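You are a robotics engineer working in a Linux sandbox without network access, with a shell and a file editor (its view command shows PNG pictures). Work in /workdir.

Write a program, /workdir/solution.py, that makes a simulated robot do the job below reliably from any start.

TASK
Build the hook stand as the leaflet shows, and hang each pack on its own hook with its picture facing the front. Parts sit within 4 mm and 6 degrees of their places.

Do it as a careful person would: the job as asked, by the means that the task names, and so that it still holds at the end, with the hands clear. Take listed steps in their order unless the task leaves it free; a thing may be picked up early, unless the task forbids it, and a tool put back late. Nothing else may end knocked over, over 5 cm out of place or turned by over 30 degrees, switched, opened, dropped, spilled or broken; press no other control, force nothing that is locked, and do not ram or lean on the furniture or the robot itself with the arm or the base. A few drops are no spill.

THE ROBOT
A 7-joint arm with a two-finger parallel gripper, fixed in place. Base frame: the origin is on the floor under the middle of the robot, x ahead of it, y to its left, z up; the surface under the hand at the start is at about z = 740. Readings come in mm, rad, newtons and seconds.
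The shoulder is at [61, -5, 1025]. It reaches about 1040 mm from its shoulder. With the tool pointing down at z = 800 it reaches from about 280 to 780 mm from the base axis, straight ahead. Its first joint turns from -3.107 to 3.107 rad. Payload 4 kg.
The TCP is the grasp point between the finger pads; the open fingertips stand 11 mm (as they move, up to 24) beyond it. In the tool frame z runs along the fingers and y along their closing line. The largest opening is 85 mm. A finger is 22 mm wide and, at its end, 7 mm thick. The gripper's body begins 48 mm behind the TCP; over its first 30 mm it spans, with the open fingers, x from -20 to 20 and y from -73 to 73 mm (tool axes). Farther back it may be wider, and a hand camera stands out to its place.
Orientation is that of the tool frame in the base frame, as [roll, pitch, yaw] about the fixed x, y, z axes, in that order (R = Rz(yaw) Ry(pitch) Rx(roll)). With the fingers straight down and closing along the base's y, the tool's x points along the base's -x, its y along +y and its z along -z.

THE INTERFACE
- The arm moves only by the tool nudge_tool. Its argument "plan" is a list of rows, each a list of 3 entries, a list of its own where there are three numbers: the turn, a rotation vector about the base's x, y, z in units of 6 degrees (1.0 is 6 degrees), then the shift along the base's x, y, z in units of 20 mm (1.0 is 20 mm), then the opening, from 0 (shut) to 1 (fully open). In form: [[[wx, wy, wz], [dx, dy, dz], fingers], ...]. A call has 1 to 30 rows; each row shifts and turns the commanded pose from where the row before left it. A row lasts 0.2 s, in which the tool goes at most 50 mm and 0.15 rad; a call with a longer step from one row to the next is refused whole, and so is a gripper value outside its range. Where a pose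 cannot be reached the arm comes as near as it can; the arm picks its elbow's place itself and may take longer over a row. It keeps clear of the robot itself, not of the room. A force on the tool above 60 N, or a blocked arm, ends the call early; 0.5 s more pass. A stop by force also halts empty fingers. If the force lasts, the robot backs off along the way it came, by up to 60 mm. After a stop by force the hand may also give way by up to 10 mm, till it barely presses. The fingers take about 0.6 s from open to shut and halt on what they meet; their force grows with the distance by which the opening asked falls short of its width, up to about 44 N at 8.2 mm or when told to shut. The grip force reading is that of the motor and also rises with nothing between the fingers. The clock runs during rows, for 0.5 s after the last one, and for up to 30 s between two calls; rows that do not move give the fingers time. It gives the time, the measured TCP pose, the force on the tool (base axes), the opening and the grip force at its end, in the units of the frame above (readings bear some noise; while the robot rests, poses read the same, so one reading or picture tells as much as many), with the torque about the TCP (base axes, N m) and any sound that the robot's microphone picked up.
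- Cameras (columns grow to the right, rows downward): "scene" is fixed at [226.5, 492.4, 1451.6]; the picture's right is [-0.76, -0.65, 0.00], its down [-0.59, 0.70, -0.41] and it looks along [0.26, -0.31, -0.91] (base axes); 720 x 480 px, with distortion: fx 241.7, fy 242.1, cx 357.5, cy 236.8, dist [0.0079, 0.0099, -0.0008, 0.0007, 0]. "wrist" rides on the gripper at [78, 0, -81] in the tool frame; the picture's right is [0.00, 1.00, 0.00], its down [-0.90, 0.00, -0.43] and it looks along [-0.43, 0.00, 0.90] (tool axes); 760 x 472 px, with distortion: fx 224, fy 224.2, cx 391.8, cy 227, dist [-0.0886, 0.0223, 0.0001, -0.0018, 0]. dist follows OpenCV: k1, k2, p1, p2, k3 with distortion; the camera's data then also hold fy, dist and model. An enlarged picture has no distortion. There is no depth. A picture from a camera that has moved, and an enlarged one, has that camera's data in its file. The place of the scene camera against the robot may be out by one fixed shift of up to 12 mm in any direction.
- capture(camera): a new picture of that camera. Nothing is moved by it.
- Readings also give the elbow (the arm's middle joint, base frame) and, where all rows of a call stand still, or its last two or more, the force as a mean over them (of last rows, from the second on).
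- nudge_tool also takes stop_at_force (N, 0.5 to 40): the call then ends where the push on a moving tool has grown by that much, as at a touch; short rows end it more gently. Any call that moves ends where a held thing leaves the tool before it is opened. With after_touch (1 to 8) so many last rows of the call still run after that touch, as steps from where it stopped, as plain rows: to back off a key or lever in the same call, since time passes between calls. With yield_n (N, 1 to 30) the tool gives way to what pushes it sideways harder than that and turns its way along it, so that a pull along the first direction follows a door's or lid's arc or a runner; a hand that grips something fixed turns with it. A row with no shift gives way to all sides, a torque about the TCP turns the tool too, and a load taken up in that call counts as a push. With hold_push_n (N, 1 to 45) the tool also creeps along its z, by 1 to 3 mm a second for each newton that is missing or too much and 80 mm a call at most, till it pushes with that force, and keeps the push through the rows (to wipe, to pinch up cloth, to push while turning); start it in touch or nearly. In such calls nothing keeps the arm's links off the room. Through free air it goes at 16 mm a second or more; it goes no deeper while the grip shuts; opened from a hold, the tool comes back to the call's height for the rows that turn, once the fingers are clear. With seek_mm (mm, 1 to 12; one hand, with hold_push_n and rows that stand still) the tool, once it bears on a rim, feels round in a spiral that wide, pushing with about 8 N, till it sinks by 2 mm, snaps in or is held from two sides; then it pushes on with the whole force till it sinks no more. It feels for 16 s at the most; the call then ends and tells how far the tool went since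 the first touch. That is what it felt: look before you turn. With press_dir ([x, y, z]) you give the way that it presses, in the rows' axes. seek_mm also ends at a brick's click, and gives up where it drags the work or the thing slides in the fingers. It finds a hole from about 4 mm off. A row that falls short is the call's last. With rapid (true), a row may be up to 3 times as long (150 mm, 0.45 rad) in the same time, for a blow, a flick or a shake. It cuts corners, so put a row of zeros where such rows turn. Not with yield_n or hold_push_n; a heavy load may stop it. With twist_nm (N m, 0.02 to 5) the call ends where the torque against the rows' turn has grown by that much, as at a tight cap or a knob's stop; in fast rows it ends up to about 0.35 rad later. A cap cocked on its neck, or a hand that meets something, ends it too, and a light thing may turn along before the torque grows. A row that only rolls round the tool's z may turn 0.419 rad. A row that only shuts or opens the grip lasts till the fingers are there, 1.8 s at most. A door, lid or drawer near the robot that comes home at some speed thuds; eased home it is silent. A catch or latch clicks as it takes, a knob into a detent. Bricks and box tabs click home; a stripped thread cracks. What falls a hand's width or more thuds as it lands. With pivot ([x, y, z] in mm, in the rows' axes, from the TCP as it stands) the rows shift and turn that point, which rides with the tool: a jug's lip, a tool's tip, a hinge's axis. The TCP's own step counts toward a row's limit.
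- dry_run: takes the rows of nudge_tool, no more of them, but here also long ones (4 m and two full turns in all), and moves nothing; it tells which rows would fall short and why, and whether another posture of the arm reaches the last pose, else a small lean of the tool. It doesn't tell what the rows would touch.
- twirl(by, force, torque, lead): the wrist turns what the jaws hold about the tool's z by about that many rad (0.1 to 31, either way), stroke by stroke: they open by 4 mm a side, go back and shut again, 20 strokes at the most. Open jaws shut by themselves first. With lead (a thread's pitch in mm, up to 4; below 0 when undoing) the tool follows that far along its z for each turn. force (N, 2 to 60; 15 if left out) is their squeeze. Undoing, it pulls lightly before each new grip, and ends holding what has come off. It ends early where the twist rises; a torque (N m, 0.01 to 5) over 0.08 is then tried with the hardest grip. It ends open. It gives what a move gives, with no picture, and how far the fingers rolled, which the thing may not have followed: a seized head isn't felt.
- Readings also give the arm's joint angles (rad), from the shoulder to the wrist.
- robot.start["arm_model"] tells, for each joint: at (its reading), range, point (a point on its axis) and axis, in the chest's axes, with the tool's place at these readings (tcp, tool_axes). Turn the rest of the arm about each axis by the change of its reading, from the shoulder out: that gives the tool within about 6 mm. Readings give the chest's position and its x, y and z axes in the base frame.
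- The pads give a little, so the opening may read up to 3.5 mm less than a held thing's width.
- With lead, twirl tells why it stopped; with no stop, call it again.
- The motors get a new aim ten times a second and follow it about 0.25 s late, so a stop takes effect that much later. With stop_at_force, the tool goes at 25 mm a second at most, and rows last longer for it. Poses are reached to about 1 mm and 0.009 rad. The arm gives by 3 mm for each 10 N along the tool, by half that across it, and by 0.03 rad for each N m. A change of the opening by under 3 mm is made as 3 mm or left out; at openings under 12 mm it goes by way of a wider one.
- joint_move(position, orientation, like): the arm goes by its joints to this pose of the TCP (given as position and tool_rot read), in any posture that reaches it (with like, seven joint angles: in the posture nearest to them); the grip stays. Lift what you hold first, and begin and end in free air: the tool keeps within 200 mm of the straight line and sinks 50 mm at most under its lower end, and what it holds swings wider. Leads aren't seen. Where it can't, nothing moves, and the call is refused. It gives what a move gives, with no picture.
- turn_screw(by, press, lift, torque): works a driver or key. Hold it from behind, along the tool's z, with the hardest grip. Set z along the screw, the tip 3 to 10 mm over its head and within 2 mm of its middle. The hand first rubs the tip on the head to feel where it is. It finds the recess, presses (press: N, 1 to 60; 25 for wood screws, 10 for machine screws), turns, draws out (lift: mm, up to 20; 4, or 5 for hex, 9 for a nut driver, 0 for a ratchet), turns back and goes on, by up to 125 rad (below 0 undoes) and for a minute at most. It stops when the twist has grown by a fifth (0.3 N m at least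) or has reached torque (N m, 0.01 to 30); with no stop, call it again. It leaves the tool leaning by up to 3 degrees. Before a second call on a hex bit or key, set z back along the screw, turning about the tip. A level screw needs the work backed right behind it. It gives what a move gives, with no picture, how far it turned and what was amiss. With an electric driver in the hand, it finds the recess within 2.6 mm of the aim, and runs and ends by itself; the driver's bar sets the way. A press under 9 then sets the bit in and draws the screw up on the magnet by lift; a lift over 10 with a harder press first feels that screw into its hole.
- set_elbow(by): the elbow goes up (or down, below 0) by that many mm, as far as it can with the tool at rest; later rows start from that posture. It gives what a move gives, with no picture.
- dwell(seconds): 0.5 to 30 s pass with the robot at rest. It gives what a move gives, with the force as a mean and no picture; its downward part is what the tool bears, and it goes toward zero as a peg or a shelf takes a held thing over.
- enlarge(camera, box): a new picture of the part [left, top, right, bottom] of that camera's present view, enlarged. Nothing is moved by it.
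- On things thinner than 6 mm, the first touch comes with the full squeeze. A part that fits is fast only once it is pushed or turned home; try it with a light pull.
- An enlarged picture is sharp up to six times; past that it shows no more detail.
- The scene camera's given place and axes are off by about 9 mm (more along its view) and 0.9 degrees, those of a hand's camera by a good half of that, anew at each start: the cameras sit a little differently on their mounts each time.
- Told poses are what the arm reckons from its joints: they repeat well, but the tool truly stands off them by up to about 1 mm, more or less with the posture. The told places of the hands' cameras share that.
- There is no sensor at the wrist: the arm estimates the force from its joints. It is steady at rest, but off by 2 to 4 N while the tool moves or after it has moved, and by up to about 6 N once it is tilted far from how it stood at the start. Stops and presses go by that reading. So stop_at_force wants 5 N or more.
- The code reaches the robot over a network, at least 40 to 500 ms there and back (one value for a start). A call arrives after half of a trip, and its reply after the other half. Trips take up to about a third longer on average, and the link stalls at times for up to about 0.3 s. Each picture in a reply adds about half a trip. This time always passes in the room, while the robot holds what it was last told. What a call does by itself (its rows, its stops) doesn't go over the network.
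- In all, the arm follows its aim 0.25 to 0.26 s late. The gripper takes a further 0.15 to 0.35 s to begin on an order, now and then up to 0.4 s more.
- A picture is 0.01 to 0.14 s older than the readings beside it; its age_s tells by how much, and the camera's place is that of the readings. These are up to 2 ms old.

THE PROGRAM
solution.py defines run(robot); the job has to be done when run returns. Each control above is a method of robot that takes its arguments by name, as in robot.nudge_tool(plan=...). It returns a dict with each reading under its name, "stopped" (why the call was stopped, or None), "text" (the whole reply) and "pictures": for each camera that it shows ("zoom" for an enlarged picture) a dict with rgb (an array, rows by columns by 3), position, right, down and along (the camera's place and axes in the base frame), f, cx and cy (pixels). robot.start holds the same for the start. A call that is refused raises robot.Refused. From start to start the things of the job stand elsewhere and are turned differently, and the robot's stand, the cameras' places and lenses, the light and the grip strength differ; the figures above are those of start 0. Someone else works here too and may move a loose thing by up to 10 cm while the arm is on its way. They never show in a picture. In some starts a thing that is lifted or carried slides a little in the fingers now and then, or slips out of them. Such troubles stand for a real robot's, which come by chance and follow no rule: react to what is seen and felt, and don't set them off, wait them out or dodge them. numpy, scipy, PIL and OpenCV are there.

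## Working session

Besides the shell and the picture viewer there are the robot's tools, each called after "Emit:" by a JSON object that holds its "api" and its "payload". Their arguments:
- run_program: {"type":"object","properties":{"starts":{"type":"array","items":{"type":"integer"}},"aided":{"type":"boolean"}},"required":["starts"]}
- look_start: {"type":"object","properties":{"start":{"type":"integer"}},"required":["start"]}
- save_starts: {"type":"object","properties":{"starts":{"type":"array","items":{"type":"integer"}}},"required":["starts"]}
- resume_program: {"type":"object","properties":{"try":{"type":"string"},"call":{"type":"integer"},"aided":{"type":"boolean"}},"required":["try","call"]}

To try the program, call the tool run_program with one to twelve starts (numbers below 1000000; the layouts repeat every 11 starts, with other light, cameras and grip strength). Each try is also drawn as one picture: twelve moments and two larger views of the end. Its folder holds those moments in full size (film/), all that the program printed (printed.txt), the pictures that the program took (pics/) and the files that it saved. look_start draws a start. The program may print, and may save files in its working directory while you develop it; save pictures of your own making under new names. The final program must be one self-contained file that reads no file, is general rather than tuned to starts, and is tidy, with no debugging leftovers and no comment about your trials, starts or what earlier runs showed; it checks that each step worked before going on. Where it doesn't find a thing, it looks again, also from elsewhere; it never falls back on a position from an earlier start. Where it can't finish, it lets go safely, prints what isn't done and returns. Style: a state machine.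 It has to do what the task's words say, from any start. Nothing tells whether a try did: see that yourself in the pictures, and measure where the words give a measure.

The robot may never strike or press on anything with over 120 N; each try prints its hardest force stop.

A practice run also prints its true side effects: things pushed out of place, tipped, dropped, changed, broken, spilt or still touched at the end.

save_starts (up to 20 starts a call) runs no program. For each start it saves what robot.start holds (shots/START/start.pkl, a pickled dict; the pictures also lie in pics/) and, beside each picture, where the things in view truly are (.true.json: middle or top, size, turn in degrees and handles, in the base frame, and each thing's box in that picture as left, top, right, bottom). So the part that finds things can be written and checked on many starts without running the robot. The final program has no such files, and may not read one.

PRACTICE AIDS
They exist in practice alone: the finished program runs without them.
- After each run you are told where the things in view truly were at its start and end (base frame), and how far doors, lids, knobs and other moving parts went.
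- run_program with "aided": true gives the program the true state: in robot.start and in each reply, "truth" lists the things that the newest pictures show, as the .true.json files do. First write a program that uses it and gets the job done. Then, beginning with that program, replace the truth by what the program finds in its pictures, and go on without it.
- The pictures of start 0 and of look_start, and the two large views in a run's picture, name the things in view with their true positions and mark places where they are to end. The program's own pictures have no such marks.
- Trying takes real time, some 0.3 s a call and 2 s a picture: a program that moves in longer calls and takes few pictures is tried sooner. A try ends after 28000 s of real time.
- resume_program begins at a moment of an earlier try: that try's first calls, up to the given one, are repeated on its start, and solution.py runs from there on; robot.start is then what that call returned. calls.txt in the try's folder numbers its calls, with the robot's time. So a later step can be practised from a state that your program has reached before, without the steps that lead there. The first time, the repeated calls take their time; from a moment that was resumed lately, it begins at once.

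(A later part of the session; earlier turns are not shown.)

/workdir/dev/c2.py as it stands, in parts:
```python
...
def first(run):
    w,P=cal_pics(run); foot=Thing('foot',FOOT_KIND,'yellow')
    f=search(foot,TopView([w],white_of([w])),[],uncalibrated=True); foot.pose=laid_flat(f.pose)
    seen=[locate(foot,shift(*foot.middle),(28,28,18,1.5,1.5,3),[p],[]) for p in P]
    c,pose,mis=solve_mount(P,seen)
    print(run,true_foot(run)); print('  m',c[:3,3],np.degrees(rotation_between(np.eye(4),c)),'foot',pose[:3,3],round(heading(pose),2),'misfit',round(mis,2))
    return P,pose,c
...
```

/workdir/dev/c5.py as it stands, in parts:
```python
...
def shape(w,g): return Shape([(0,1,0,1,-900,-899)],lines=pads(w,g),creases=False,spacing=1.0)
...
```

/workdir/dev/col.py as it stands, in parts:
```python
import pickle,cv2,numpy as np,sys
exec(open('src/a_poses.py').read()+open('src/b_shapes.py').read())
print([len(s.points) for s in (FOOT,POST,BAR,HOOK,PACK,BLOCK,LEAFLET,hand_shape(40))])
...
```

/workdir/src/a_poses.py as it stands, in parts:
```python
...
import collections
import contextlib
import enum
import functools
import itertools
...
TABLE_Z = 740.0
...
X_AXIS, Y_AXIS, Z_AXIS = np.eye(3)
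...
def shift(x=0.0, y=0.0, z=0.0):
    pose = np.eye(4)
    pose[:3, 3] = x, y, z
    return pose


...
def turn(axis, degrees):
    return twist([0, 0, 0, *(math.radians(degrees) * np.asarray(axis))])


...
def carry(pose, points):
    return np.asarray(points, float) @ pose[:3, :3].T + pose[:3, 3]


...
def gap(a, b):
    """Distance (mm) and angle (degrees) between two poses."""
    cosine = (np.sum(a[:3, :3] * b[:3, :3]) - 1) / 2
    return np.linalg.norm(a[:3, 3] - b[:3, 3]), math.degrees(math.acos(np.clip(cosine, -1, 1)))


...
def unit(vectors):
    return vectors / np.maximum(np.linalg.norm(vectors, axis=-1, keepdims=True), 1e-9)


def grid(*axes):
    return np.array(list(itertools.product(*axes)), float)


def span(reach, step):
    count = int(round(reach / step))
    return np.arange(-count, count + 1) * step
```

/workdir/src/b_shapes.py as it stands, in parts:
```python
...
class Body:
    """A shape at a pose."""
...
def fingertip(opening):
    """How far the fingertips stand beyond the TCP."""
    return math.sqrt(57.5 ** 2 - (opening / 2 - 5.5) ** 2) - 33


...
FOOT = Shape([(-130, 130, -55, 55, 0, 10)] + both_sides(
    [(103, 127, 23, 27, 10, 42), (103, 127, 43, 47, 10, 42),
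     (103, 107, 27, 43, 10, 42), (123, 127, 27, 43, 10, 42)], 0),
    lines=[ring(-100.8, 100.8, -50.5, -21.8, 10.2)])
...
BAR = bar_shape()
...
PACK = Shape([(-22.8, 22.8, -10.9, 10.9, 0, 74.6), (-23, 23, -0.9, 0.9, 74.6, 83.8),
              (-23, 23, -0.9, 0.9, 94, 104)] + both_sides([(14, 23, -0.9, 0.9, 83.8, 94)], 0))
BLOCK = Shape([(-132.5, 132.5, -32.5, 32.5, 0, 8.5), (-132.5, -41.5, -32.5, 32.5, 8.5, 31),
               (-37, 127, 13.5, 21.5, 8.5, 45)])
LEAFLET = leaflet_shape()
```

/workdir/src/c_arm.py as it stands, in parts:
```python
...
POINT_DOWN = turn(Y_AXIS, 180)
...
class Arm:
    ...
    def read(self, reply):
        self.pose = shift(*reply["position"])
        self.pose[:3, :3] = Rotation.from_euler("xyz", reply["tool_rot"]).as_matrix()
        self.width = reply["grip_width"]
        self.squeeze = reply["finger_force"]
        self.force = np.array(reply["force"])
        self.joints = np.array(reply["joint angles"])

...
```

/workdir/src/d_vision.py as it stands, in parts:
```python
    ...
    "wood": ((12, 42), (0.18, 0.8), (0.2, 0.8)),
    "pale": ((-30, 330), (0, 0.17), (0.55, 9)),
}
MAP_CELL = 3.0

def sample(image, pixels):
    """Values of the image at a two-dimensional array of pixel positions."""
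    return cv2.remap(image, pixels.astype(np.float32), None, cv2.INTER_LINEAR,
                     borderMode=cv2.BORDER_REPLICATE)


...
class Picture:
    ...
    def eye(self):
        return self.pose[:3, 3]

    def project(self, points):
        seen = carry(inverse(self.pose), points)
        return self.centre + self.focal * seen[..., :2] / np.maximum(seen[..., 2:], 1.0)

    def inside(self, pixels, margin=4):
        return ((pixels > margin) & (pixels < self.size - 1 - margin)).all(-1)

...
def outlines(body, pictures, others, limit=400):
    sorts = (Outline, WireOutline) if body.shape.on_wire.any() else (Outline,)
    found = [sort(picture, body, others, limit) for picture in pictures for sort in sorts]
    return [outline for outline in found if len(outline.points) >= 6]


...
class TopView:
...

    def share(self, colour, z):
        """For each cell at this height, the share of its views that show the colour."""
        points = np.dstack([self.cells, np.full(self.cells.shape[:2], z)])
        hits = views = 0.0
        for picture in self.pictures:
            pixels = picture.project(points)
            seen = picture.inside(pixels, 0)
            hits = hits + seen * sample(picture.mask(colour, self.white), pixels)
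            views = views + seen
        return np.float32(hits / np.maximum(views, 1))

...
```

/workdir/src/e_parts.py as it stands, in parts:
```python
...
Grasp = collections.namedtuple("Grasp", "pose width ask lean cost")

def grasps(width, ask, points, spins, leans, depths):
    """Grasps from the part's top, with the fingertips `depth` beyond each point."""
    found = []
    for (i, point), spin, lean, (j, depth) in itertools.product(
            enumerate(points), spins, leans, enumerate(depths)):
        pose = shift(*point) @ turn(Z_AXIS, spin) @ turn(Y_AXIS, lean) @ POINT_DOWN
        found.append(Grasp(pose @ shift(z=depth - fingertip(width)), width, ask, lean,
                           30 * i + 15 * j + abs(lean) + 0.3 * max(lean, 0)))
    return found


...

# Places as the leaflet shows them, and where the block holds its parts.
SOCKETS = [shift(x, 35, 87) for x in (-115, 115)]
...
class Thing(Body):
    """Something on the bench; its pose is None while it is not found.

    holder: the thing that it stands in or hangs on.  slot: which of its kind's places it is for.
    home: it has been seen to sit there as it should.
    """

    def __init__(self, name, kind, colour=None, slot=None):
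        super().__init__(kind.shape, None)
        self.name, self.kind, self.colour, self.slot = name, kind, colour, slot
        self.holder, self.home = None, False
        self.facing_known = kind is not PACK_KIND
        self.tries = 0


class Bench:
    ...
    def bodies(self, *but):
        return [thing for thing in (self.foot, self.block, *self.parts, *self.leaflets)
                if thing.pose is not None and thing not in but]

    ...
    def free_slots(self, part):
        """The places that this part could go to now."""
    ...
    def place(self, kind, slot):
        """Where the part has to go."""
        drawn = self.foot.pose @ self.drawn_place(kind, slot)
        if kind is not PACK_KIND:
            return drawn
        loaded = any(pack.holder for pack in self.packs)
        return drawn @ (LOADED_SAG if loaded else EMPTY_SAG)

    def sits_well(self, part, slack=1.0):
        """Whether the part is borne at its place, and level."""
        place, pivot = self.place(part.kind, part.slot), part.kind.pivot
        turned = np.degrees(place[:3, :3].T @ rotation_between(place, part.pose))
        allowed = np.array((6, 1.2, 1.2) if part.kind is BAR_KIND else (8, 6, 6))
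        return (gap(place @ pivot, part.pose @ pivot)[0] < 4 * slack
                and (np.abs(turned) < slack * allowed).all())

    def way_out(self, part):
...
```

```bash
cd /workdir; cp -r src /tmp/src_before_seek; python3 - <<'EOF'
def sub(f,a,b,n=1):
    s=open(f).read(); assert s.count(a)>=1,(f,a); open(f,'w').write(s.replace(a,b) if n==0 else s.replace(a,b,n))
sub('src/d_vision.py','''    "pale": ((-30, 330), (0, 0.17), (0.55, 9)),
''','''    "pale": ((-30, 330), (0, 0.17), (0.55, 9)),
    "steel": ((-30, 330), (0, 0.3), (0.2, 9)),
''')
open('src/d_wseek.py','w').write('''

# ---------------------------------------------------------------------- fallen things

SCAN_CELLS = 15  # cells of the search grid in a shape's radius


def difference(now, then):
    """How much each pixel differs, from 0 to 1, from an earlier picture from the same place."""
    pixels = np.dstack(np.meshgrid(*map(np.arange, now.size)))
    rays = np.dstack([(pixels - now.centre) / now.focal, np.ones(pixels.shape[:2])])
    rays = rays @ now.pose[:3, :3].T
    ground = now.eye + rays * (TABLE_Z - now.eye[2]) / rays[..., 2:]
    ratio = 2 * np.log(now.tone(1) / sample(then.tone(1), then.project(ground)))
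    ratio -= np.median(ratio, axis=(0, 1))
    lighter = ratio.mean(2)
    tinge = np.linalg.norm(ratio - lighter[..., None], axis=2)
    return np.clip(np.max([tinge / 0.12, lighter / 0.25, -lighter / 0.6], axis=0) - 0.6, 0, 1)


def uncovered(picture, bodies):
    """A mask of the pixels that lie off these bodies."""
    mask = np.ones(picture.rgb.shape[:2], np.float32)
    for body in bodies:
        for box in body.shape.boxes:
            corners = np.int32(picture.project(carry(body.pose, grid(*box))))
            cv2.fillConvexPoly(mask, cv2.convexHull(corners), 0)
        for pixel in np.int32(picture.project(carry(body.pose, body.shape.points))).tolist():
            cv2.circle(mask, pixel, 4, 0, -1)
    return mask


class Changes:
    """Where the bench no longer looks as it did."""

    def __init__(self, view, earlier):
        self.view = view
        self.masks = [difference(*pair) for pair in zip(view.pictures, earlier.pictures)]

    def hull(self, points, masks, spread):
        """How far all pictures agree on their masks at a two-dimensional array of points."""
        least, views = 1.0, 0
        for picture, mask in zip(self.view.pictures, masks):
            pixels = picture.project(points)
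            seen = picture.inside(pixels)
            values = sample(cv2.dilate(mask, np.ones((2 * spread + 1,) * 2)), pixels)
            least, views = np.minimum(least, np.where(seen, values, 1)), views + seen
        return np.float32(least * (views / len(masks)) ** 2)

    def spots(self, colour, known, apart):
        """Yields the places where something of this colour has appeared, the clearest first."""
        cells, heights = self.view.cells, TABLE_Z + np.array([8, 20, 35, 60, 100, 150])
        masks = [mask * picture.mask(colour, self.view.white) * uncovered(picture, known)
                 for picture, mask in zip(self.view.pictures, self.masks)]
        layers = [cv2.GaussianBlur(self.hull(self.view.level(z), masks, 1), (0, 0), 12 / MAP_CELL)
                  for z in heights]
        best, layer = np.max(layers, 0), np.argmax(layers, 0)
        while best.max() > 0.02:
            cell = np.unravel_index(best.argmax(), best.shape)
            yield np.array([*cells[cell], heights[layer[cell]]])
            best[np.linalg.norm(cells - cells[cell], axis=2) < apart] = 0


def edge_tensors(picture, others, points, blur):
    """For each point a matrix M: t M t tells how well a line along t there lies on edges.

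    The edges of known bodies are left out.
    """
    grain = np.linalg.norm(points.mean((0, 1)) - picture.eye) / picture.focal
    tone = picture.tone(1 if grain > 0.35 else 2)
    across, down = (np.gradient(tone, axis=axis) / grain for axis in (1, 0))
    field = np.dstack([(across ** 2 - down ** 2).sum(2), 2 * (across * down).sum(2)])
    field = np.float32(field / ((across ** 2 + down ** 2).sum(2, keepdims=True) + 0.25))
    for outline in [line for body in others for line in outlines(body, [picture], others, 2000)]:
        for pixel in np.int32(outline.pixels).tolist():
            cv2.circle(field, pixel, round((3.5 if outline.on_wire else 2.2) / grain), 0, -1)
    pixels = picture.project(points)
    field = sample(cv2.GaussianBlur(field, (0, 0), blur / grain), pixels)
    square, skew = np.moveaxis(field * picture.inside(pixels)[..., None], 2, 0)
    slant = (pixels - picture.centre) / picture.focal
    to_picture = picture.pose[:3, :2].T - slant[..., None] * picture.pose[:3, 2]
    flat = np.stack([-square, -skew, -skew, square], 2).reshape(*square.shape, 2, 2)
    return np.swapaxes(to_picture, 2, 3) @ flat @ to_picture


def attitudes(shape):
    """Rotations that point the shape's long side every way and roll it about that side."""
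    long_side_first = np.roll(np.eye(3), np.ptp(shape.corners, axis=0).argmax(), axis=1)
    angles = [(roll, pitch, yaw) for roll, pitch in grid(np.arange(0, 360, 22.5), span(90, 10))
              for yaw in np.arange(0, 360, 360 / max(1, round(36 * math.cos(math.radians(pitch)))))]
    return Rotation.from_euler("xyz", angles, degrees=True).as_matrix() @ long_side_first


def scan(shape, spot, pictures, others, changes):
    """Yields bodies in any attitude near the spot whose edges lie on new edges, the best first."""
    cell, reach = shape.radius / SCAN_CELLS, SCAN_CELLS
    floor = max(spot[2] - 2 * shape.radius, TABLE_Z - 2 * cell)
    zs = np.arange(floor, spot[2] + 2 * shape.radius, cell)
    xs, ys = (value + cell * span(2 * reach, 1) for value in spot[:2])
    points = grid(zs, ys, xs)[:, ::-1].reshape(-1, len(xs), 3)
    tensors = sum(edge_tensors(picture, others, points, 0.8 * cell) for picture in pictures)
    tensors = (tensors + 0.1 * np.eye(3)).reshape(-1, 9).T
    tensors = np.float32(tensors * changes.hull(points, changes.masks, round(cell / 2)).ravel(),
                         order="C")
    chosen = np.linspace(0, len(shape.points) - 1, 96).astype(int)
    local, axes = shape.points[chosen] - shape.middle, np.abs(shape.tangents[chosen]).argmax(1)
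    sights, rated = unit(np.array([spot - picture.eye for picture in pictures])), []
    for rotation in attitudes(shape):
        lines = np.float32(np.einsum("ik,jk->kij", rotation, rotation).reshape(3, 9)) @ tensors
        lines = lines.reshape(3, len(zs), len(ys), len(xs))
        offsets = np.round(local @ rotation.T / cell).astype(int)
        middle = np.array([reach, reach, 2 - offsets[:, 2].min()])
        layers = len(zs) - reach - middle[2]
        if layers > 0:
            total = sum(lines[axis, z:z + layers, y:y + 2 * reach + 1, x:x + 2 * reach + 1]
                        for axis, (x, y, z) in zip(axes.tolist(), (offsets + middle).tolist()))
            x, y, z = middle + np.unravel_index(total.argmax(), total.shape)[::-1]
            pose = shift(xs[x], ys[y], zs[z])
            pose[:3, :3] = rotation
            on_view = (1 - (sights @ rotation) ** 2).sum(0)[axes].sum()
            rated.append((total.max() / math.sqrt(on_view), pose @ shift(*-shape.middle)))
    given = []
    for _, pose in sorted(rated, key=lambda entry: -entry[0]):
        body = Body(shape, pose)
        if all(np.linalg.norm(body.corners - other, axis=1).max() > 4 * cell for other in given):
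            given.append(body.corners)
            yield body
''')
sub('src/d_vision.py','''    def share(self, colour, z):
        """For each cell at this height, the share of its views that show the colour."""
        points = np.dstack([self.cells, np.full(self.cells.shape[:2], z)])
        hits = views = 0.0
        for picture in self.pictures:
            pixels = picture.project(points)
''','''    def level(self, z):
        return np.dstack([self.cells, np.full(self.cells.shape[:2], z)])

    def share(self, colour, z):
        """For each cell at this height, the share of its views that show the colour."""
        hits = views = 0.0
        for picture in self.pictures:
            pixels = picture.project(self.level(z))
''')

s=open('src/e_parts.py').read()
a=s.index('def grasps('); b=s.index('# Places as the leaflet shows them')
s=s[:a]+'''def grasps(width, ask, points, spins, leans, depths, side=np.eye(4)):
    """Grasps from the part's top or another side, the fingertips `depth` beyond each point."""
    found = []
    for (i, point), spin, lean, (j, depth) in itertools.product(
            enumerate(points), spins, leans, enumerate(depths)):
        pose = shift(*point) @ side @ turn(Z_AXIS, spin) @ turn(Y_AXIS, lean) @ POINT_DOWN
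        found.append(Grasp(pose @ shift(z=depth - fingertip(width)), width, ask, lean,
                           30 * i + 15 * j + abs(lean) + 0.3 * max(lean, 0)))
    return found


def either_way(*angles):
    return [sign * angle for angle in angles for sign in (-1, 1)]


# How an upright thing shows from above: as a level rectangle of its colour round `middle`.
# It is tried at these turns, and may be off by so much (mm and degrees).
Patch = collections.namedtuple("Patch", "middle length width turns shift turn")


@dataclasses.dataclass(eq=False)
class Kind:
    """What all things of one sort share."""

    shape: Shape
    patch: Patch = None
    paint: np.ndarray = ()  # points that show the thing's colour
    grasps: list = ()
    spare_grasps: list = ()  # for a part that has fallen over
    rests: list = ()  # the attitudes in which it may be set down, the best first
    twins: list = (np.eye(4),)  # turns that leave it the same
    lift: float = 20.0  # how far it is lifted to come free
    way_in: list = ()  # shifts from its place that lead it there
    press: float = 0.0  # how far past its place it is sent
    guard: float = 14.0  # the force (N) at which that move is given up
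    pivot: tuple = (0, 0, 0)  # where it is borne
    play: tuple = ()  # how far it may sit off a seat, as shifts and turns about the pivot


UPRIGHT, HALF_TURN, QUARTERS = np.eye(4), turn(Z_AXIS, 180), (0, 90, 180, 270)
FOOT_KIND = Kind(
    FOOT, Patch((0, -36, 10), 201, 29, (0, 180), 15, 4), grid(span(95, 10), [-48, -24], [10]),
    [grasp for x in (-115, 115)
     for grasp in grasps(24, 0, [(x, 35, 26)], QUARTERS, span(20, 10), [6])])
BLOCK_KIND = Kind(
    BLOCK, Patch((0, 0, 15), 265, 65, (0, 180), 15, 5), grid(span(125, 10), [-25], [8]))
LEAFLET_KIND = Kind(
    LEAFLET, Patch((0, 20, 5), 420, 30, (0, 180), 25, 4), grid(span(200, 10), [2], [4]))
POST_KIND = Kind(
    POST, grasps=grasps(15, 0, [(0, 0, 57)], QUARTERS, span(60, 10), (14, -1)),
    spare_grasps=grasps(15, 0, [(0, 0, 50), (0, 0, 25)], QUARTERS,
                        either_way(35, 45, 55, 70, 90), (4, 0, -4)),
    rests=[turn(Y_AXIS, 90)],
    twins=[turn(Z_AXIS, spin) @ turn(X_AXIS, end) for end in (0, 180) for spin in QUARTERS],
    lift=40, way_in=[(0, 0, 42), (0, 0, 0)], press=3.0, pivot=(0, 0, -60), play=(3, 3, 4, 2, 2, 2))
BAR_KIND = Kind(
    BAR, Patch((0, 0, 22), 254, 10, [0], 8, 4), grid(span(120, 6), [0], [15]),
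    grasps(8, 0, [(x, 0, 12) for x in (0, 25, -25)], (0, 180), span(30, 10), (9, 4)),
    grasps(8, 0, [(x, 0, 12) for x in (0, 36, -36)], (0, 180),
           either_way(35, 45, 55, 125, 135, 145), [3])
    + [grasp for side in (-90, 90) for grasp in grasps(
        24.2, 0, [(36, 0, 13.1), (-36, 0, 13.1)], (0, 180), either_way(35, 45, 55), (2, -1),
        turn(X_AXIS, side))],
    rests=[UPRIGHT, turn(Y_AXIS, 90)], twins=[UPRIGHT, HALF_TURN],
    way_in=[(0, 0, 31), (0, 0, 0)], press=3.0, play=(5, 5, 5, 1.5, 1.5, 1.5))
BETWEEN_HOOKS = grasps(8, 8, [(x, 0, 20) for x in (36, -36)], (0, 180), span(30, 10), [4])
HOOK_KIND = Kind(
    HOOK, grasps=grasps(13.6, 0, [(0, 0, -9)], (0, 180), span(40, 10), (10, 5)),
    spare_grasps=grasps(13.6, 0, [(0, 0, -9)], (0, 180), either_way(*range(0, 121, 15)), (4, -1))
    + grasps(26, 0, [(0, 0, -12)], (90, 270), np.arange(-180, 180, 15), (4, -2)),
    rests=[turn(X_AXIS, 5), turn(Y_AXIS, 90), turn(Y_AXIS, -90), turn(X_AXIS, -90)], lift=40,
    way_in=[(0, -3, 38), (0, -3, 23.5), (0, -0.2, 23.5), (0, -0.2, 0)], press=2.0,
    play=(5, 4, 0.5, 5, 1, 2))
PACK_KIND = Kind(
    PACK, Patch((0, 0, 75), 46, 22, (0, 45, 90, 135), 20, 24), grid([-19, 19], [0], [80, 89, 99]),
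    grasps(46, 43, [(0, 0, 62)], (90, 270), span(50, 10), (6, -5)),
    grasps(46, 43, [(0, 0, 55), (0, 0, 30)], (90, 270), either_way(35, 45, 55, 70, 90), (6, 0))
    + grasps(21.8, 19, [(0, 0, 50), (0, 0, 30)], (0, 180), either_way(35, 45, 55, 70, 90), (6, -5)),
    rests=[UPRIGHT, turn(X_AXIS, -90), turn(X_AXIS, 90), turn(Y_AXIS, 90), turn(Y_AXIS, -90)],
    way_in=[(0, -53, 6), (0, -30, 6), (0, -20, 4.5), (0, 0, 4), (0, 0, 0.5)], guard=8,
    pivot=(0, 0, 94), play=(5, 10, 2, 4, 3, 6))

'''+s[b:]
open('src/e_parts.py','w').write(s)
sub('src/a_poses.py','import contextlib\n','import contextlib\nimport dataclasses\n')
sub('src/e_parts.py','''    home: it has been seen to sit there as it should.
    """

    def __init__(self, name, kind, colour=None, slot=None):''','''    home: it has been seen to sit there as it should.  last_rest: where it was before it was lost.
    """

    def __init__(self, name, kind, colour="steel", slot=None):''')
sub('src/e_parts.py','''        self.holder, self.home = None, False
        self.facing_known = kind is not PACK_KIND
        self.tries = 0
''','''        self.holder, self.home, self.last_rest = None, False, None
        self.facing_known = kind is not PACK_KIND
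        self.tries = 0

    @property
    def pivot(self):
        return self.pose @ shift(*self.kind.pivot)

    def lose(self):
        self.pose, self.holder, self.home = None, None, False
        self.facing_known = self.kind is not PACK_KIND
''')
sub('src/e_parts.py','''        place, pivot = self.place(part.kind, part.slot), part.kind.pivot
''','''        place = self.place(part.kind, part.slot)
''')
sub('src/e_parts.py','''        return (gap(place @ pivot, part.pose @ pivot)[0] < 4 * slack
                and (np.abs(turned) < slack * allowed).all())
''','''        return part.distance_to(place) < 4 * slack and (np.abs(turned) < slack * allowed).all()

    def settle(self, part, pose):
        """Takes note of a part that was lost; it may have fallen into a place of the stand."""
        for slot, twin in itertools.product(self.free_slots(part), part.kind.twins):
            part.pose, place = pose @ twin, self.place(part.kind, slot)
            if part.distance_to(place) < 35 and part.lowest > TABLE_Z + 8:
                if gap(part.pose, place)[1] < 20 and part.borne_by(place):
                    part.slot, part.holder = slot, self.foot
                    part.home = self.sits_well(part)
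                    return
        part.pose = pose
''')
EOF
grep -n "kind.pivot\|\.way_in\|\.rests\|rest\." src/*.py
```

```text
src/a_poses.py:5:it has come to rest.  Lengths are in mm and poses are 4x4 matrices in the base frame.
src/e_parts.py:120:        return self.pose @ shift(*self.kind.pivot)
src/e_parts.py:203:            return [part.pose @ offset for offset in part.kind.way_in[:-1]] + [part.pose]
src/e_parts.py:221:    for rest in thing.kind.rests:
src/e_parts.py:222:        for patch in view.patches(thing.colour, TABLE_Z + rest.height, rest.length, rest.width, 6):
src/e_parts.py:223:            guesses = [Body(thing.shape, patch @ turn(Z_AXIS, angle) @ rest.pose)
src/e_parts.py:224:                       for angle in rest.turns]
src/e_parts.py:225:            found = max((locate(guess, patch, rest.freedom, view.pictures, others)
src/f_planner.py:138:        return [place @ offset for offset in part.kind.way_in]
src/f_planner.py:160:        holds, ways = list(self.holds(part, held)), [self.way_in(part, *goal) for goal in goals]
src/f_planner.py:191:        ground = grid(span(rest.width / 2 + 30, 6), span(rest.length / 2 + 20, 6), [0])
src/f_planner.py:194:            patch = around(near + offset, radius, TABLE_Z + rest.height)
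src/f_planner.py:195:            body = Body(part.shape, patch @ turn(Z_AXIS, 90) @ rest.pose)
src/f_planner.py:198:                angles = range(0, 360, 30) if rest.length < 100 else (90, 270)
src/f_planner.py:199:                goals += [(None, patch @ turn(Z_AXIS, angle) @ rest.pose) for angle in angles]
src/f_planner.py:205:        for rest in part.kind.rests:
src/f_planner.py:220:                 for rest in part.kind.rests)
src/f_planner.py:237:            places += [([self.bench.drawn_place(kind, slot) @ offset for offset in kind.way_in], easy)
src/g_job.py:118:            return self.measure(thing, thing.pose @ thing.kind.pivot, [thing.kind.play], picture)
src/g_job.py:225:        return self.planner.way_in(self.part, self.plan.slot, self.plan.spot)
src/g_job.py:413:        self.travel(self.way_in()[0] @ inverse(self.load.pose), watch=True)
src/g_job.py:423:        way = self.way_in()
src/g_job.py:430:        if gap(part.pose @ kind.pivot, way[-1] @ kind.pivot)[0] < 5:
src/g_job.py:441:        part.pose = self.way_in()[-1]
```

```bash
cd /workdir && wc -l src/*.py dev/*.py && cat src/a_poses.py src/b_shapes.py
```

```text
   114 src/a_poses.py
   192 src/b_shapes.py
   119 src/c_arm.py
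   351 src/d_vision.py
   127 src/d_wseek.py
   276 src/e_parts.py
   316 src/f_planner.py
   516 src/g_job.py
    75 dev/base.py
    34 dev/brief.py
    37 dev/c1.py
    44 dev/c2.py
     8 dev/c3.py
     6 dev/c4.py
    30 dev/c5.py
     6 dev/c6.py
    29 dev/c7.py
    52 dev/c8.py
    12 dev/c9.py
    25 dev/caldata.py
    14 dev/col.py
     9 dev/d1.py
    24 dev/d2.py
    88 dev/d3.py
     8 dev/d4.py
    25 dev/d5.py
    51 dev/drops.py
    36 dev/e1.py
    24 dev/e2.py
    37 dev/e3.py
    37 dev/e4.py
    25 dev/e5.py
    23 dev/e6.py
    46 dev/fit.py
    29 dev/fit_bar.py
    43 dev/fit_rest.py
    34 dev/g1.py
    50 dev/g2.py
    79 dev/geo.py
    34 dev/lib.py
    21 dev/plan_view.py
    13 dev/sheet.py
    18 dev/t1.py
    10 dev/t10.py
    25 dev/t11.py
    18 dev/t12.py
    22 dev/t13.py
    24 dev/t2.py
    11 dev/t3.py
    18 dev/t4.py
    19 dev/t5.py
    23 dev/t6.py
    50 dev/t7.py
    12 dev/t8.py
    20 dev/t9.py
    79 dev/wrap.py
  3468 total
"""Builds the hook stand from its parts and hangs the three packs on it.

The hand camera is calibrated on the fingers.  Every part is then measured by
fitting its outline to pictures: where it lies, how it sits in the fingers, and where
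it has come to rest.  Lengths are in mm and poses are 4x4 matrices in the base frame.
"""
import collections
import contextlib
import dataclasses
import enum
import functools
import itertools
import math

import cv2
import numpy as np
from scipy.optimize import least_squares
from scipy.spatial.transform import Rotation

TABLE_Z = 740.0
FULL_OPENING = 85.0
X_AXIS, Y_AXIS, Z_AXIS = np.eye(3)


class Trouble(Exception):
    """A step did not go as planned."""


class Moved(Trouble):
    """A thing is no longer where it was seen."""


class Dropped(Trouble):
    """The part is no longer between the fingers."""


# ----------------------------------------------------------------------------- poses

def shift(x=0.0, y=0.0, z=0.0):
    pose = np.eye(4)
    pose[:3, 3] = x, y, z
    return pose


def twist(step):
    """The pose made of the shift step[:3] and the rotation vector step[3:] (rad)."""
    pose = shift(*step[:3])
    pose[:3, :3] = cv2.Rodrigues(np.array(step[3:], float))[0]
    return pose


def turn(axis, degrees):
    return twist([0, 0, 0, *(math.radians(degrees) * np.asarray(axis))])


def inverse(pose):
    back = np.eye(4)
    back[:3, :3] = pose[:3, :3].T
    back[:3, 3] = -pose[:3, :3].T @ pose[:3, 3]
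    return back


def carry(pose, points):
    return np.asarray(points, float) @ pose[:3, :3].T + pose[:3, 3]


def heading(pose):
    """Direction of a pose's x axis seen from above, in degrees."""
    return math.degrees(math.atan2(pose[1, 0], pose[0, 0]))


def laid_flat(pose):
    return shift(*pose[:2, 3], TABLE_Z) @ turn(Z_AXIS, heading(pose))


def rotation_between(a, b):
    """The rotation vector, in the outer frame, that turns pose a into pose b."""
    return Rotation.from_matrix(b[:3, :3] @ a[:3, :3].T).as_rotvec()


def gap(a, b):
    """Distance (mm) and angle (degrees) between two poses."""
    cosine = (np.sum(a[:3, :3] * b[:3, :3]) - 1) / 2
    return np.linalg.norm(a[:3, 3] - b[:3, 3]), math.degrees(math.acos(np.clip(cosine, -1, 1)))


def blend(a, b, share):
    pose = twist([0, 0, 0, *(share * rotation_between(a, b))]) @ a
    pose[:3, 3] = a[:3, 3] + share * (b[:3, 3] - a[:3, 3])
    return pose


def subdivide(poses, step, angle):
    """The poses after the first, with more put in so that no step is too long."""
    dense = []
    for a, b in zip(poses, poses[1:]):
        distance, turned = gap(a, b)
        count = max(1, math.ceil(max(distance / step, turned / angle)))
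        dense += [blend(a, b, (i + 1) / count) for i in range(count)]
    return dense


def unit(vectors):
    return vectors / np.maximum(np.linalg.norm(vectors, axis=-1, keepdims=True), 1e-9)


def grid(*axes):
    return np.array(list(itertools.product(*axes)), float)


def span(reach, step):
    count = int(round(reach / step))
    return np.arange(-count, count + 1) * step



# ---------------------------------------------------------------------------- shapes

def box_distance(points, boxes):
    """Distance from each point to the nearest box; below zero inside a box."""
    beyond = np.maximum(boxes[:, :, 0] - points[:, None], points[:, None] - boxes[:, :, 1])
    outside = np.sqrt((np.maximum(beyond, 0) ** 2).sum(2))
    return (outside + np.minimum(beyond.max(2), 0)).min(1)


def ring(x0, x1, y0, y1, z):
    return [(x0, y0, z), (x1, y0, z), (x1, y1, z), (x0, y1, z), (x0, y0, z)]


def both_sides(boxes, axis):
    """The boxes and their mirror images across this axis."""
    boxes = np.array(boxes, float).reshape(-1, 3, 2)
    mirrored = boxes.copy()
    mirrored[:, axis] = -boxes[:, axis, ::-1]
    return np.vstack([boxes, mirrored]).reshape(-1, 6).tolist()


class Shape:
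    """Boxes (x0, x1, y0, y1, z0, z1), lines and round wires, sampled along their length."""

    def __init__(self, boxes, lines=(), wires=(), creases=True, spacing=2.0):
        self.boxes = np.array(boxes, float).reshape(-1, 3, 2)
        self.spacing = spacing
        rows = [self._creases()] if creases else []
        for paths, on_wire in ((lines, False), (wires, True)):
            rows += [self._samples(a, b, on_wire) for path in paths for a, b in zip(path, path[1:])]
        rows = np.vstack(rows)
        self.points, self.tangents, self.on_wire = rows[:, :3], rows[:, 3:6], rows[:, 6] > 0
        self.corners = grid(*zip(self.points.min(0), self.points.max(0)))
        self.middle = self.corners.mean(0)
        self.radius = np.linalg.norm(self.corners[0] - self.middle)

    def _samples(self, a, b, on_wire=False):
        a, b = np.array(a, float), np.array(b, float)
        count = max(1, round(np.linalg.norm(b - a) / self.spacing))
        points = a + np.outer((np.arange(count) + 0.5) / count, b - a)
        return np.hstack([points, np.tile([*unit(b - a), on_wire], (count, 1))])

    def _creases(self):
        """Samples of those box edges that are edges of the whole solid."""
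        rows = []
        for box in self.boxes:
            for a, b in itertools.combinations(grid(*box), 2):
                if np.count_nonzero(a - b) == 1:
                    samples = self._samples(a, b)
                    quarters = grid(*[[0] if along else [-0.1, 0.1] for along in a - b])
                    filled = sum(box_distance(samples[:, :3] + quarter, self.boxes) < 0
                                 for quarter in quarters)
                    rows.append(samples[filled % 2 == 1])
        return np.vstack(rows)


class Body:
    """A shape at a pose."""

    def __init__(self, shape, pose):
        self.shape, self.pose = shape, pose

    @property
    def middle(self):
        return carry(self.pose, self.shape.middle)

    @property
    def corners(self):
        return carry(self.pose, self.shape.corners)

    @property
    def lowest(self):
        return (self.shape.points @ self.pose[2, :3]).min() + self.pose[2, 3]

    @property
    def highest(self):
        return (self.shape.points @ self.pose[2, :3]).max() + self.pose[2, 3]

    def blocks(self, eye, points):
        """Which of the points this body hides; the camera's own housing hides nothing."""
        back = inverse(self.pose)
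        near = 40 / np.linalg.norm(points - eye, axis=1, keepdims=True)
        eye = carry(back, eye)
        slope = 1 / (carry(back, points) - eye + 1e-9)[:, None]
        low = (self.shape.boxes[:, :, 0] + 0.2 - eye) * slope
        high = (self.shape.boxes[:, :, 1] - 0.2 - eye) * slope
        enter, leave = np.minimum(low, high).max(2), np.maximum(low, high).min(2)
        return ((enter < leave) & (leave > near) & (enter < 1)).any(1)

    def clearance(self, other, enough=30.0):
        """The gap to another body, told up to `enough`."""
        least = enough
        for a, b in ((self, other), (other, self)):
            relative = inverse(b.pose) @ a.pose
            bounds = b.shape.corners[[0, -1]].T[None]
            if box_distance(carry(relative, [a.shape.middle]), bounds) > a.shape.radius + least:
                break
            points = carry(relative, a.shape.points)
            points = points[box_distance(points, bounds) < least]
            if len(points):
                least = min(least, box_distance(points, b.shape.boxes).min())
        return least


def fingertip(opening):
    """How far the fingertips stand beyond the TCP."""
    return math.sqrt(57.5 ** 2 - (opening / 2 - 5.5) ** 2) - 33


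@functools.lru_cache(maxsize=None)
def hand_shape(opening):
    half, tip = opening / 2, fingertip(opening)
    finger = [(-11, 11, half, half + 7.5, tip - 37.5, tip),
              (-9, 9, half + 7, half + 13, tip - 38, tip - 17),
              (-13.5, 13.5, half + 2, half + 19, tip - 46, tip - 36),
              (-13.5, 13.5, half + 19, half + 25, tip - 46, tip - 41),
              (-13.5, 13.5, half + 2, half + 31, tip - 57, tip - 45.5)]
    for share in np.linspace(0, 1, 5):
        y, z = 13.2 + share * (half - 5.5), -77.5 + share * (tip + 33)
        finger.append((-19.5, 19.5, y - 5.5, y + 5.5, z - 6, z + 6))
        y, z = 62 + share * (half - 37), -87 + share * (tip + 34)
        finger.append((-13.5, 13.5, y - 7, y + 7, z - 8, z + 6))
    body = [(-37.5, 37.5, -37.5, 37.5, -150, -63), (-47, 47, -47, 47, -350, -150),
            (-62, -37, -18, 18, -135, -95), (40, 85, -46, 46, -175, -140),
            (37, 68, -13, 13, -125, -95), (68, 101, -13, 13, -110, -75)]
    return Shape(both_sides(finger, 1) + body, spacing=5.0)


def hand_at(tool, opening):
    return Body(hand_shape(round(opening)), tool)


def pads_shape():
    """The lines of the open finger pads that the hand camera sees against any background."""
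    half, tip, lines = FULL_OPENING / 2 + 0.1, fingertip(FULL_OPENING + 0.2), []
    near, base = tip - 5, tip - 37.35
    for side in (-1, 1):
        face, rubber, back = side * half, side * (half + 1.6), side * (half + 6.65)
        lines += [[(10.9, back, near), (10.9, back, base), (10.9, rubber, base),
                   (10.9, rubber, near)], [(-7, face, tip), (7, face, tip)],
                  [(-10.9, face, near), (-10.9, face, base), (-10.9, rubber, base)]]
    return Shape(both_sides([(-10.9, 10.9, half, half + 6.65, base, tip)], 1), lines=lines,
                 creases=False, spacing=1.0)


def post_shape():
    levels = [ring(-r, r, -r, r, z) for r, z in ((5, -75), (7.5, -71), (7.5, 71), (5, 75))]
    return Shape([(-7.5, 7.5, -7.5, 7.5, -71, 71), (-5, 5, -5, 5, -75, 75)],
                 lines=levels + list(zip(*levels))[:4], creases=False)


def bar_shape():
    """A web with slanted teeth between the notches, and a cap at each end."""
    teeth = [(14, 21), (15.8, 25.2), (56.2, 25.2), (58, 21),
             (86, 21), (87.8, 25.2), (101.2, 25.2), (103, 21)]
    teeth = [(-x, z) for x, z in teeth[::-1]] + teeth
    lines = [[(x, -4, z), (x, 4, z)] for x, z in teeth]
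    for side in (-1, 1):
        cap = [ring(side * 103.1, side * 127, -11.9, 11.9, z) for z in (0, 25)]
        lines += [[(x, side * 4, z) for x, z in teeth], [(-103, side * 4, 1), (103, side * 4, 1)],
                  *cap, *list(zip(*cap))[:4]]
    return Shape([(-103, 103, -4, 4, 1, 21)] + both_sides(
        [(103.1, 127, -11.9, 11.9, 0, 25), (15.8, 56.2, -4, 4, 21, 25.2),
         (87.8, 101.2, -4, 4, 21, 25.2)], 0), lines=lines, creases=False)


def leaflet_shape():
    """A leaning sheet whose lower edge lies along x, with steps of boxes under it."""
    steps = [(-210, 210, 0.53 * z + 1, 193, z - 12, z) for z in range(12, 265, 12)]
    sheet = [(-210, 0, 0), (210, 0, 0), (210, 140, 264), (-210, 140, 264), (-210, 0, 0)]
    return Shape(steps, lines=[sheet], creases=False, spacing=5.0)


# The front of every part faces its own -y.
FOOT = Shape([(-130, 130, -55, 55, 0, 10)] + both_sides(
    [(103, 127, 23, 27, 10, 42), (103, 127, 43, 47, 10, 42),
     (103, 107, 27, 43, 10, 42), (123, 127, 27, 43, 10, 42)], 0),
    lines=[ring(-100.8, 100.8, -50.5, -21.8, 10.2)])
PADS = pads_shape()
POST = post_shape()
BAR = bar_shape()
HOOK = Shape([(-13, 13, -6.8, 6.8, -3, 0), (-13, 13, -6.8, -4.4, -32.2, -3),
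              (-13, 13, 4.4, 6.8, -23, -3)],
             wires=[[(-8, -7, -26), (-8, -60, -26), (-8, -65, -23.1), (-6.5, -67.5, -22.5),
                     (6.5, -67.5, -22.5), (8, -65, -23.1), (8, -60, -26), (8, -7, -26)]])
PACK = Shape([(-22.8, 22.8, -10.9, 10.9, 0, 74.6), (-23, 23, -0.9, 0.9, 74.6, 83.8),
              (-23, 23, -0.9, 0.9, 94, 104)] + both_sides([(14, 23, -0.9, 0.9, 83.8, 94)], 0))
BLOCK = Shape([(-132.5, 132.5, -32.5, 32.5, 0, 8.5), (-132.5, -41.5, -32.5, 32.5, 8.5, 31),
               (-37, 127, 13.5, 21.5, 8.5, 45)])
LEAFLET = leaflet_shape()
```

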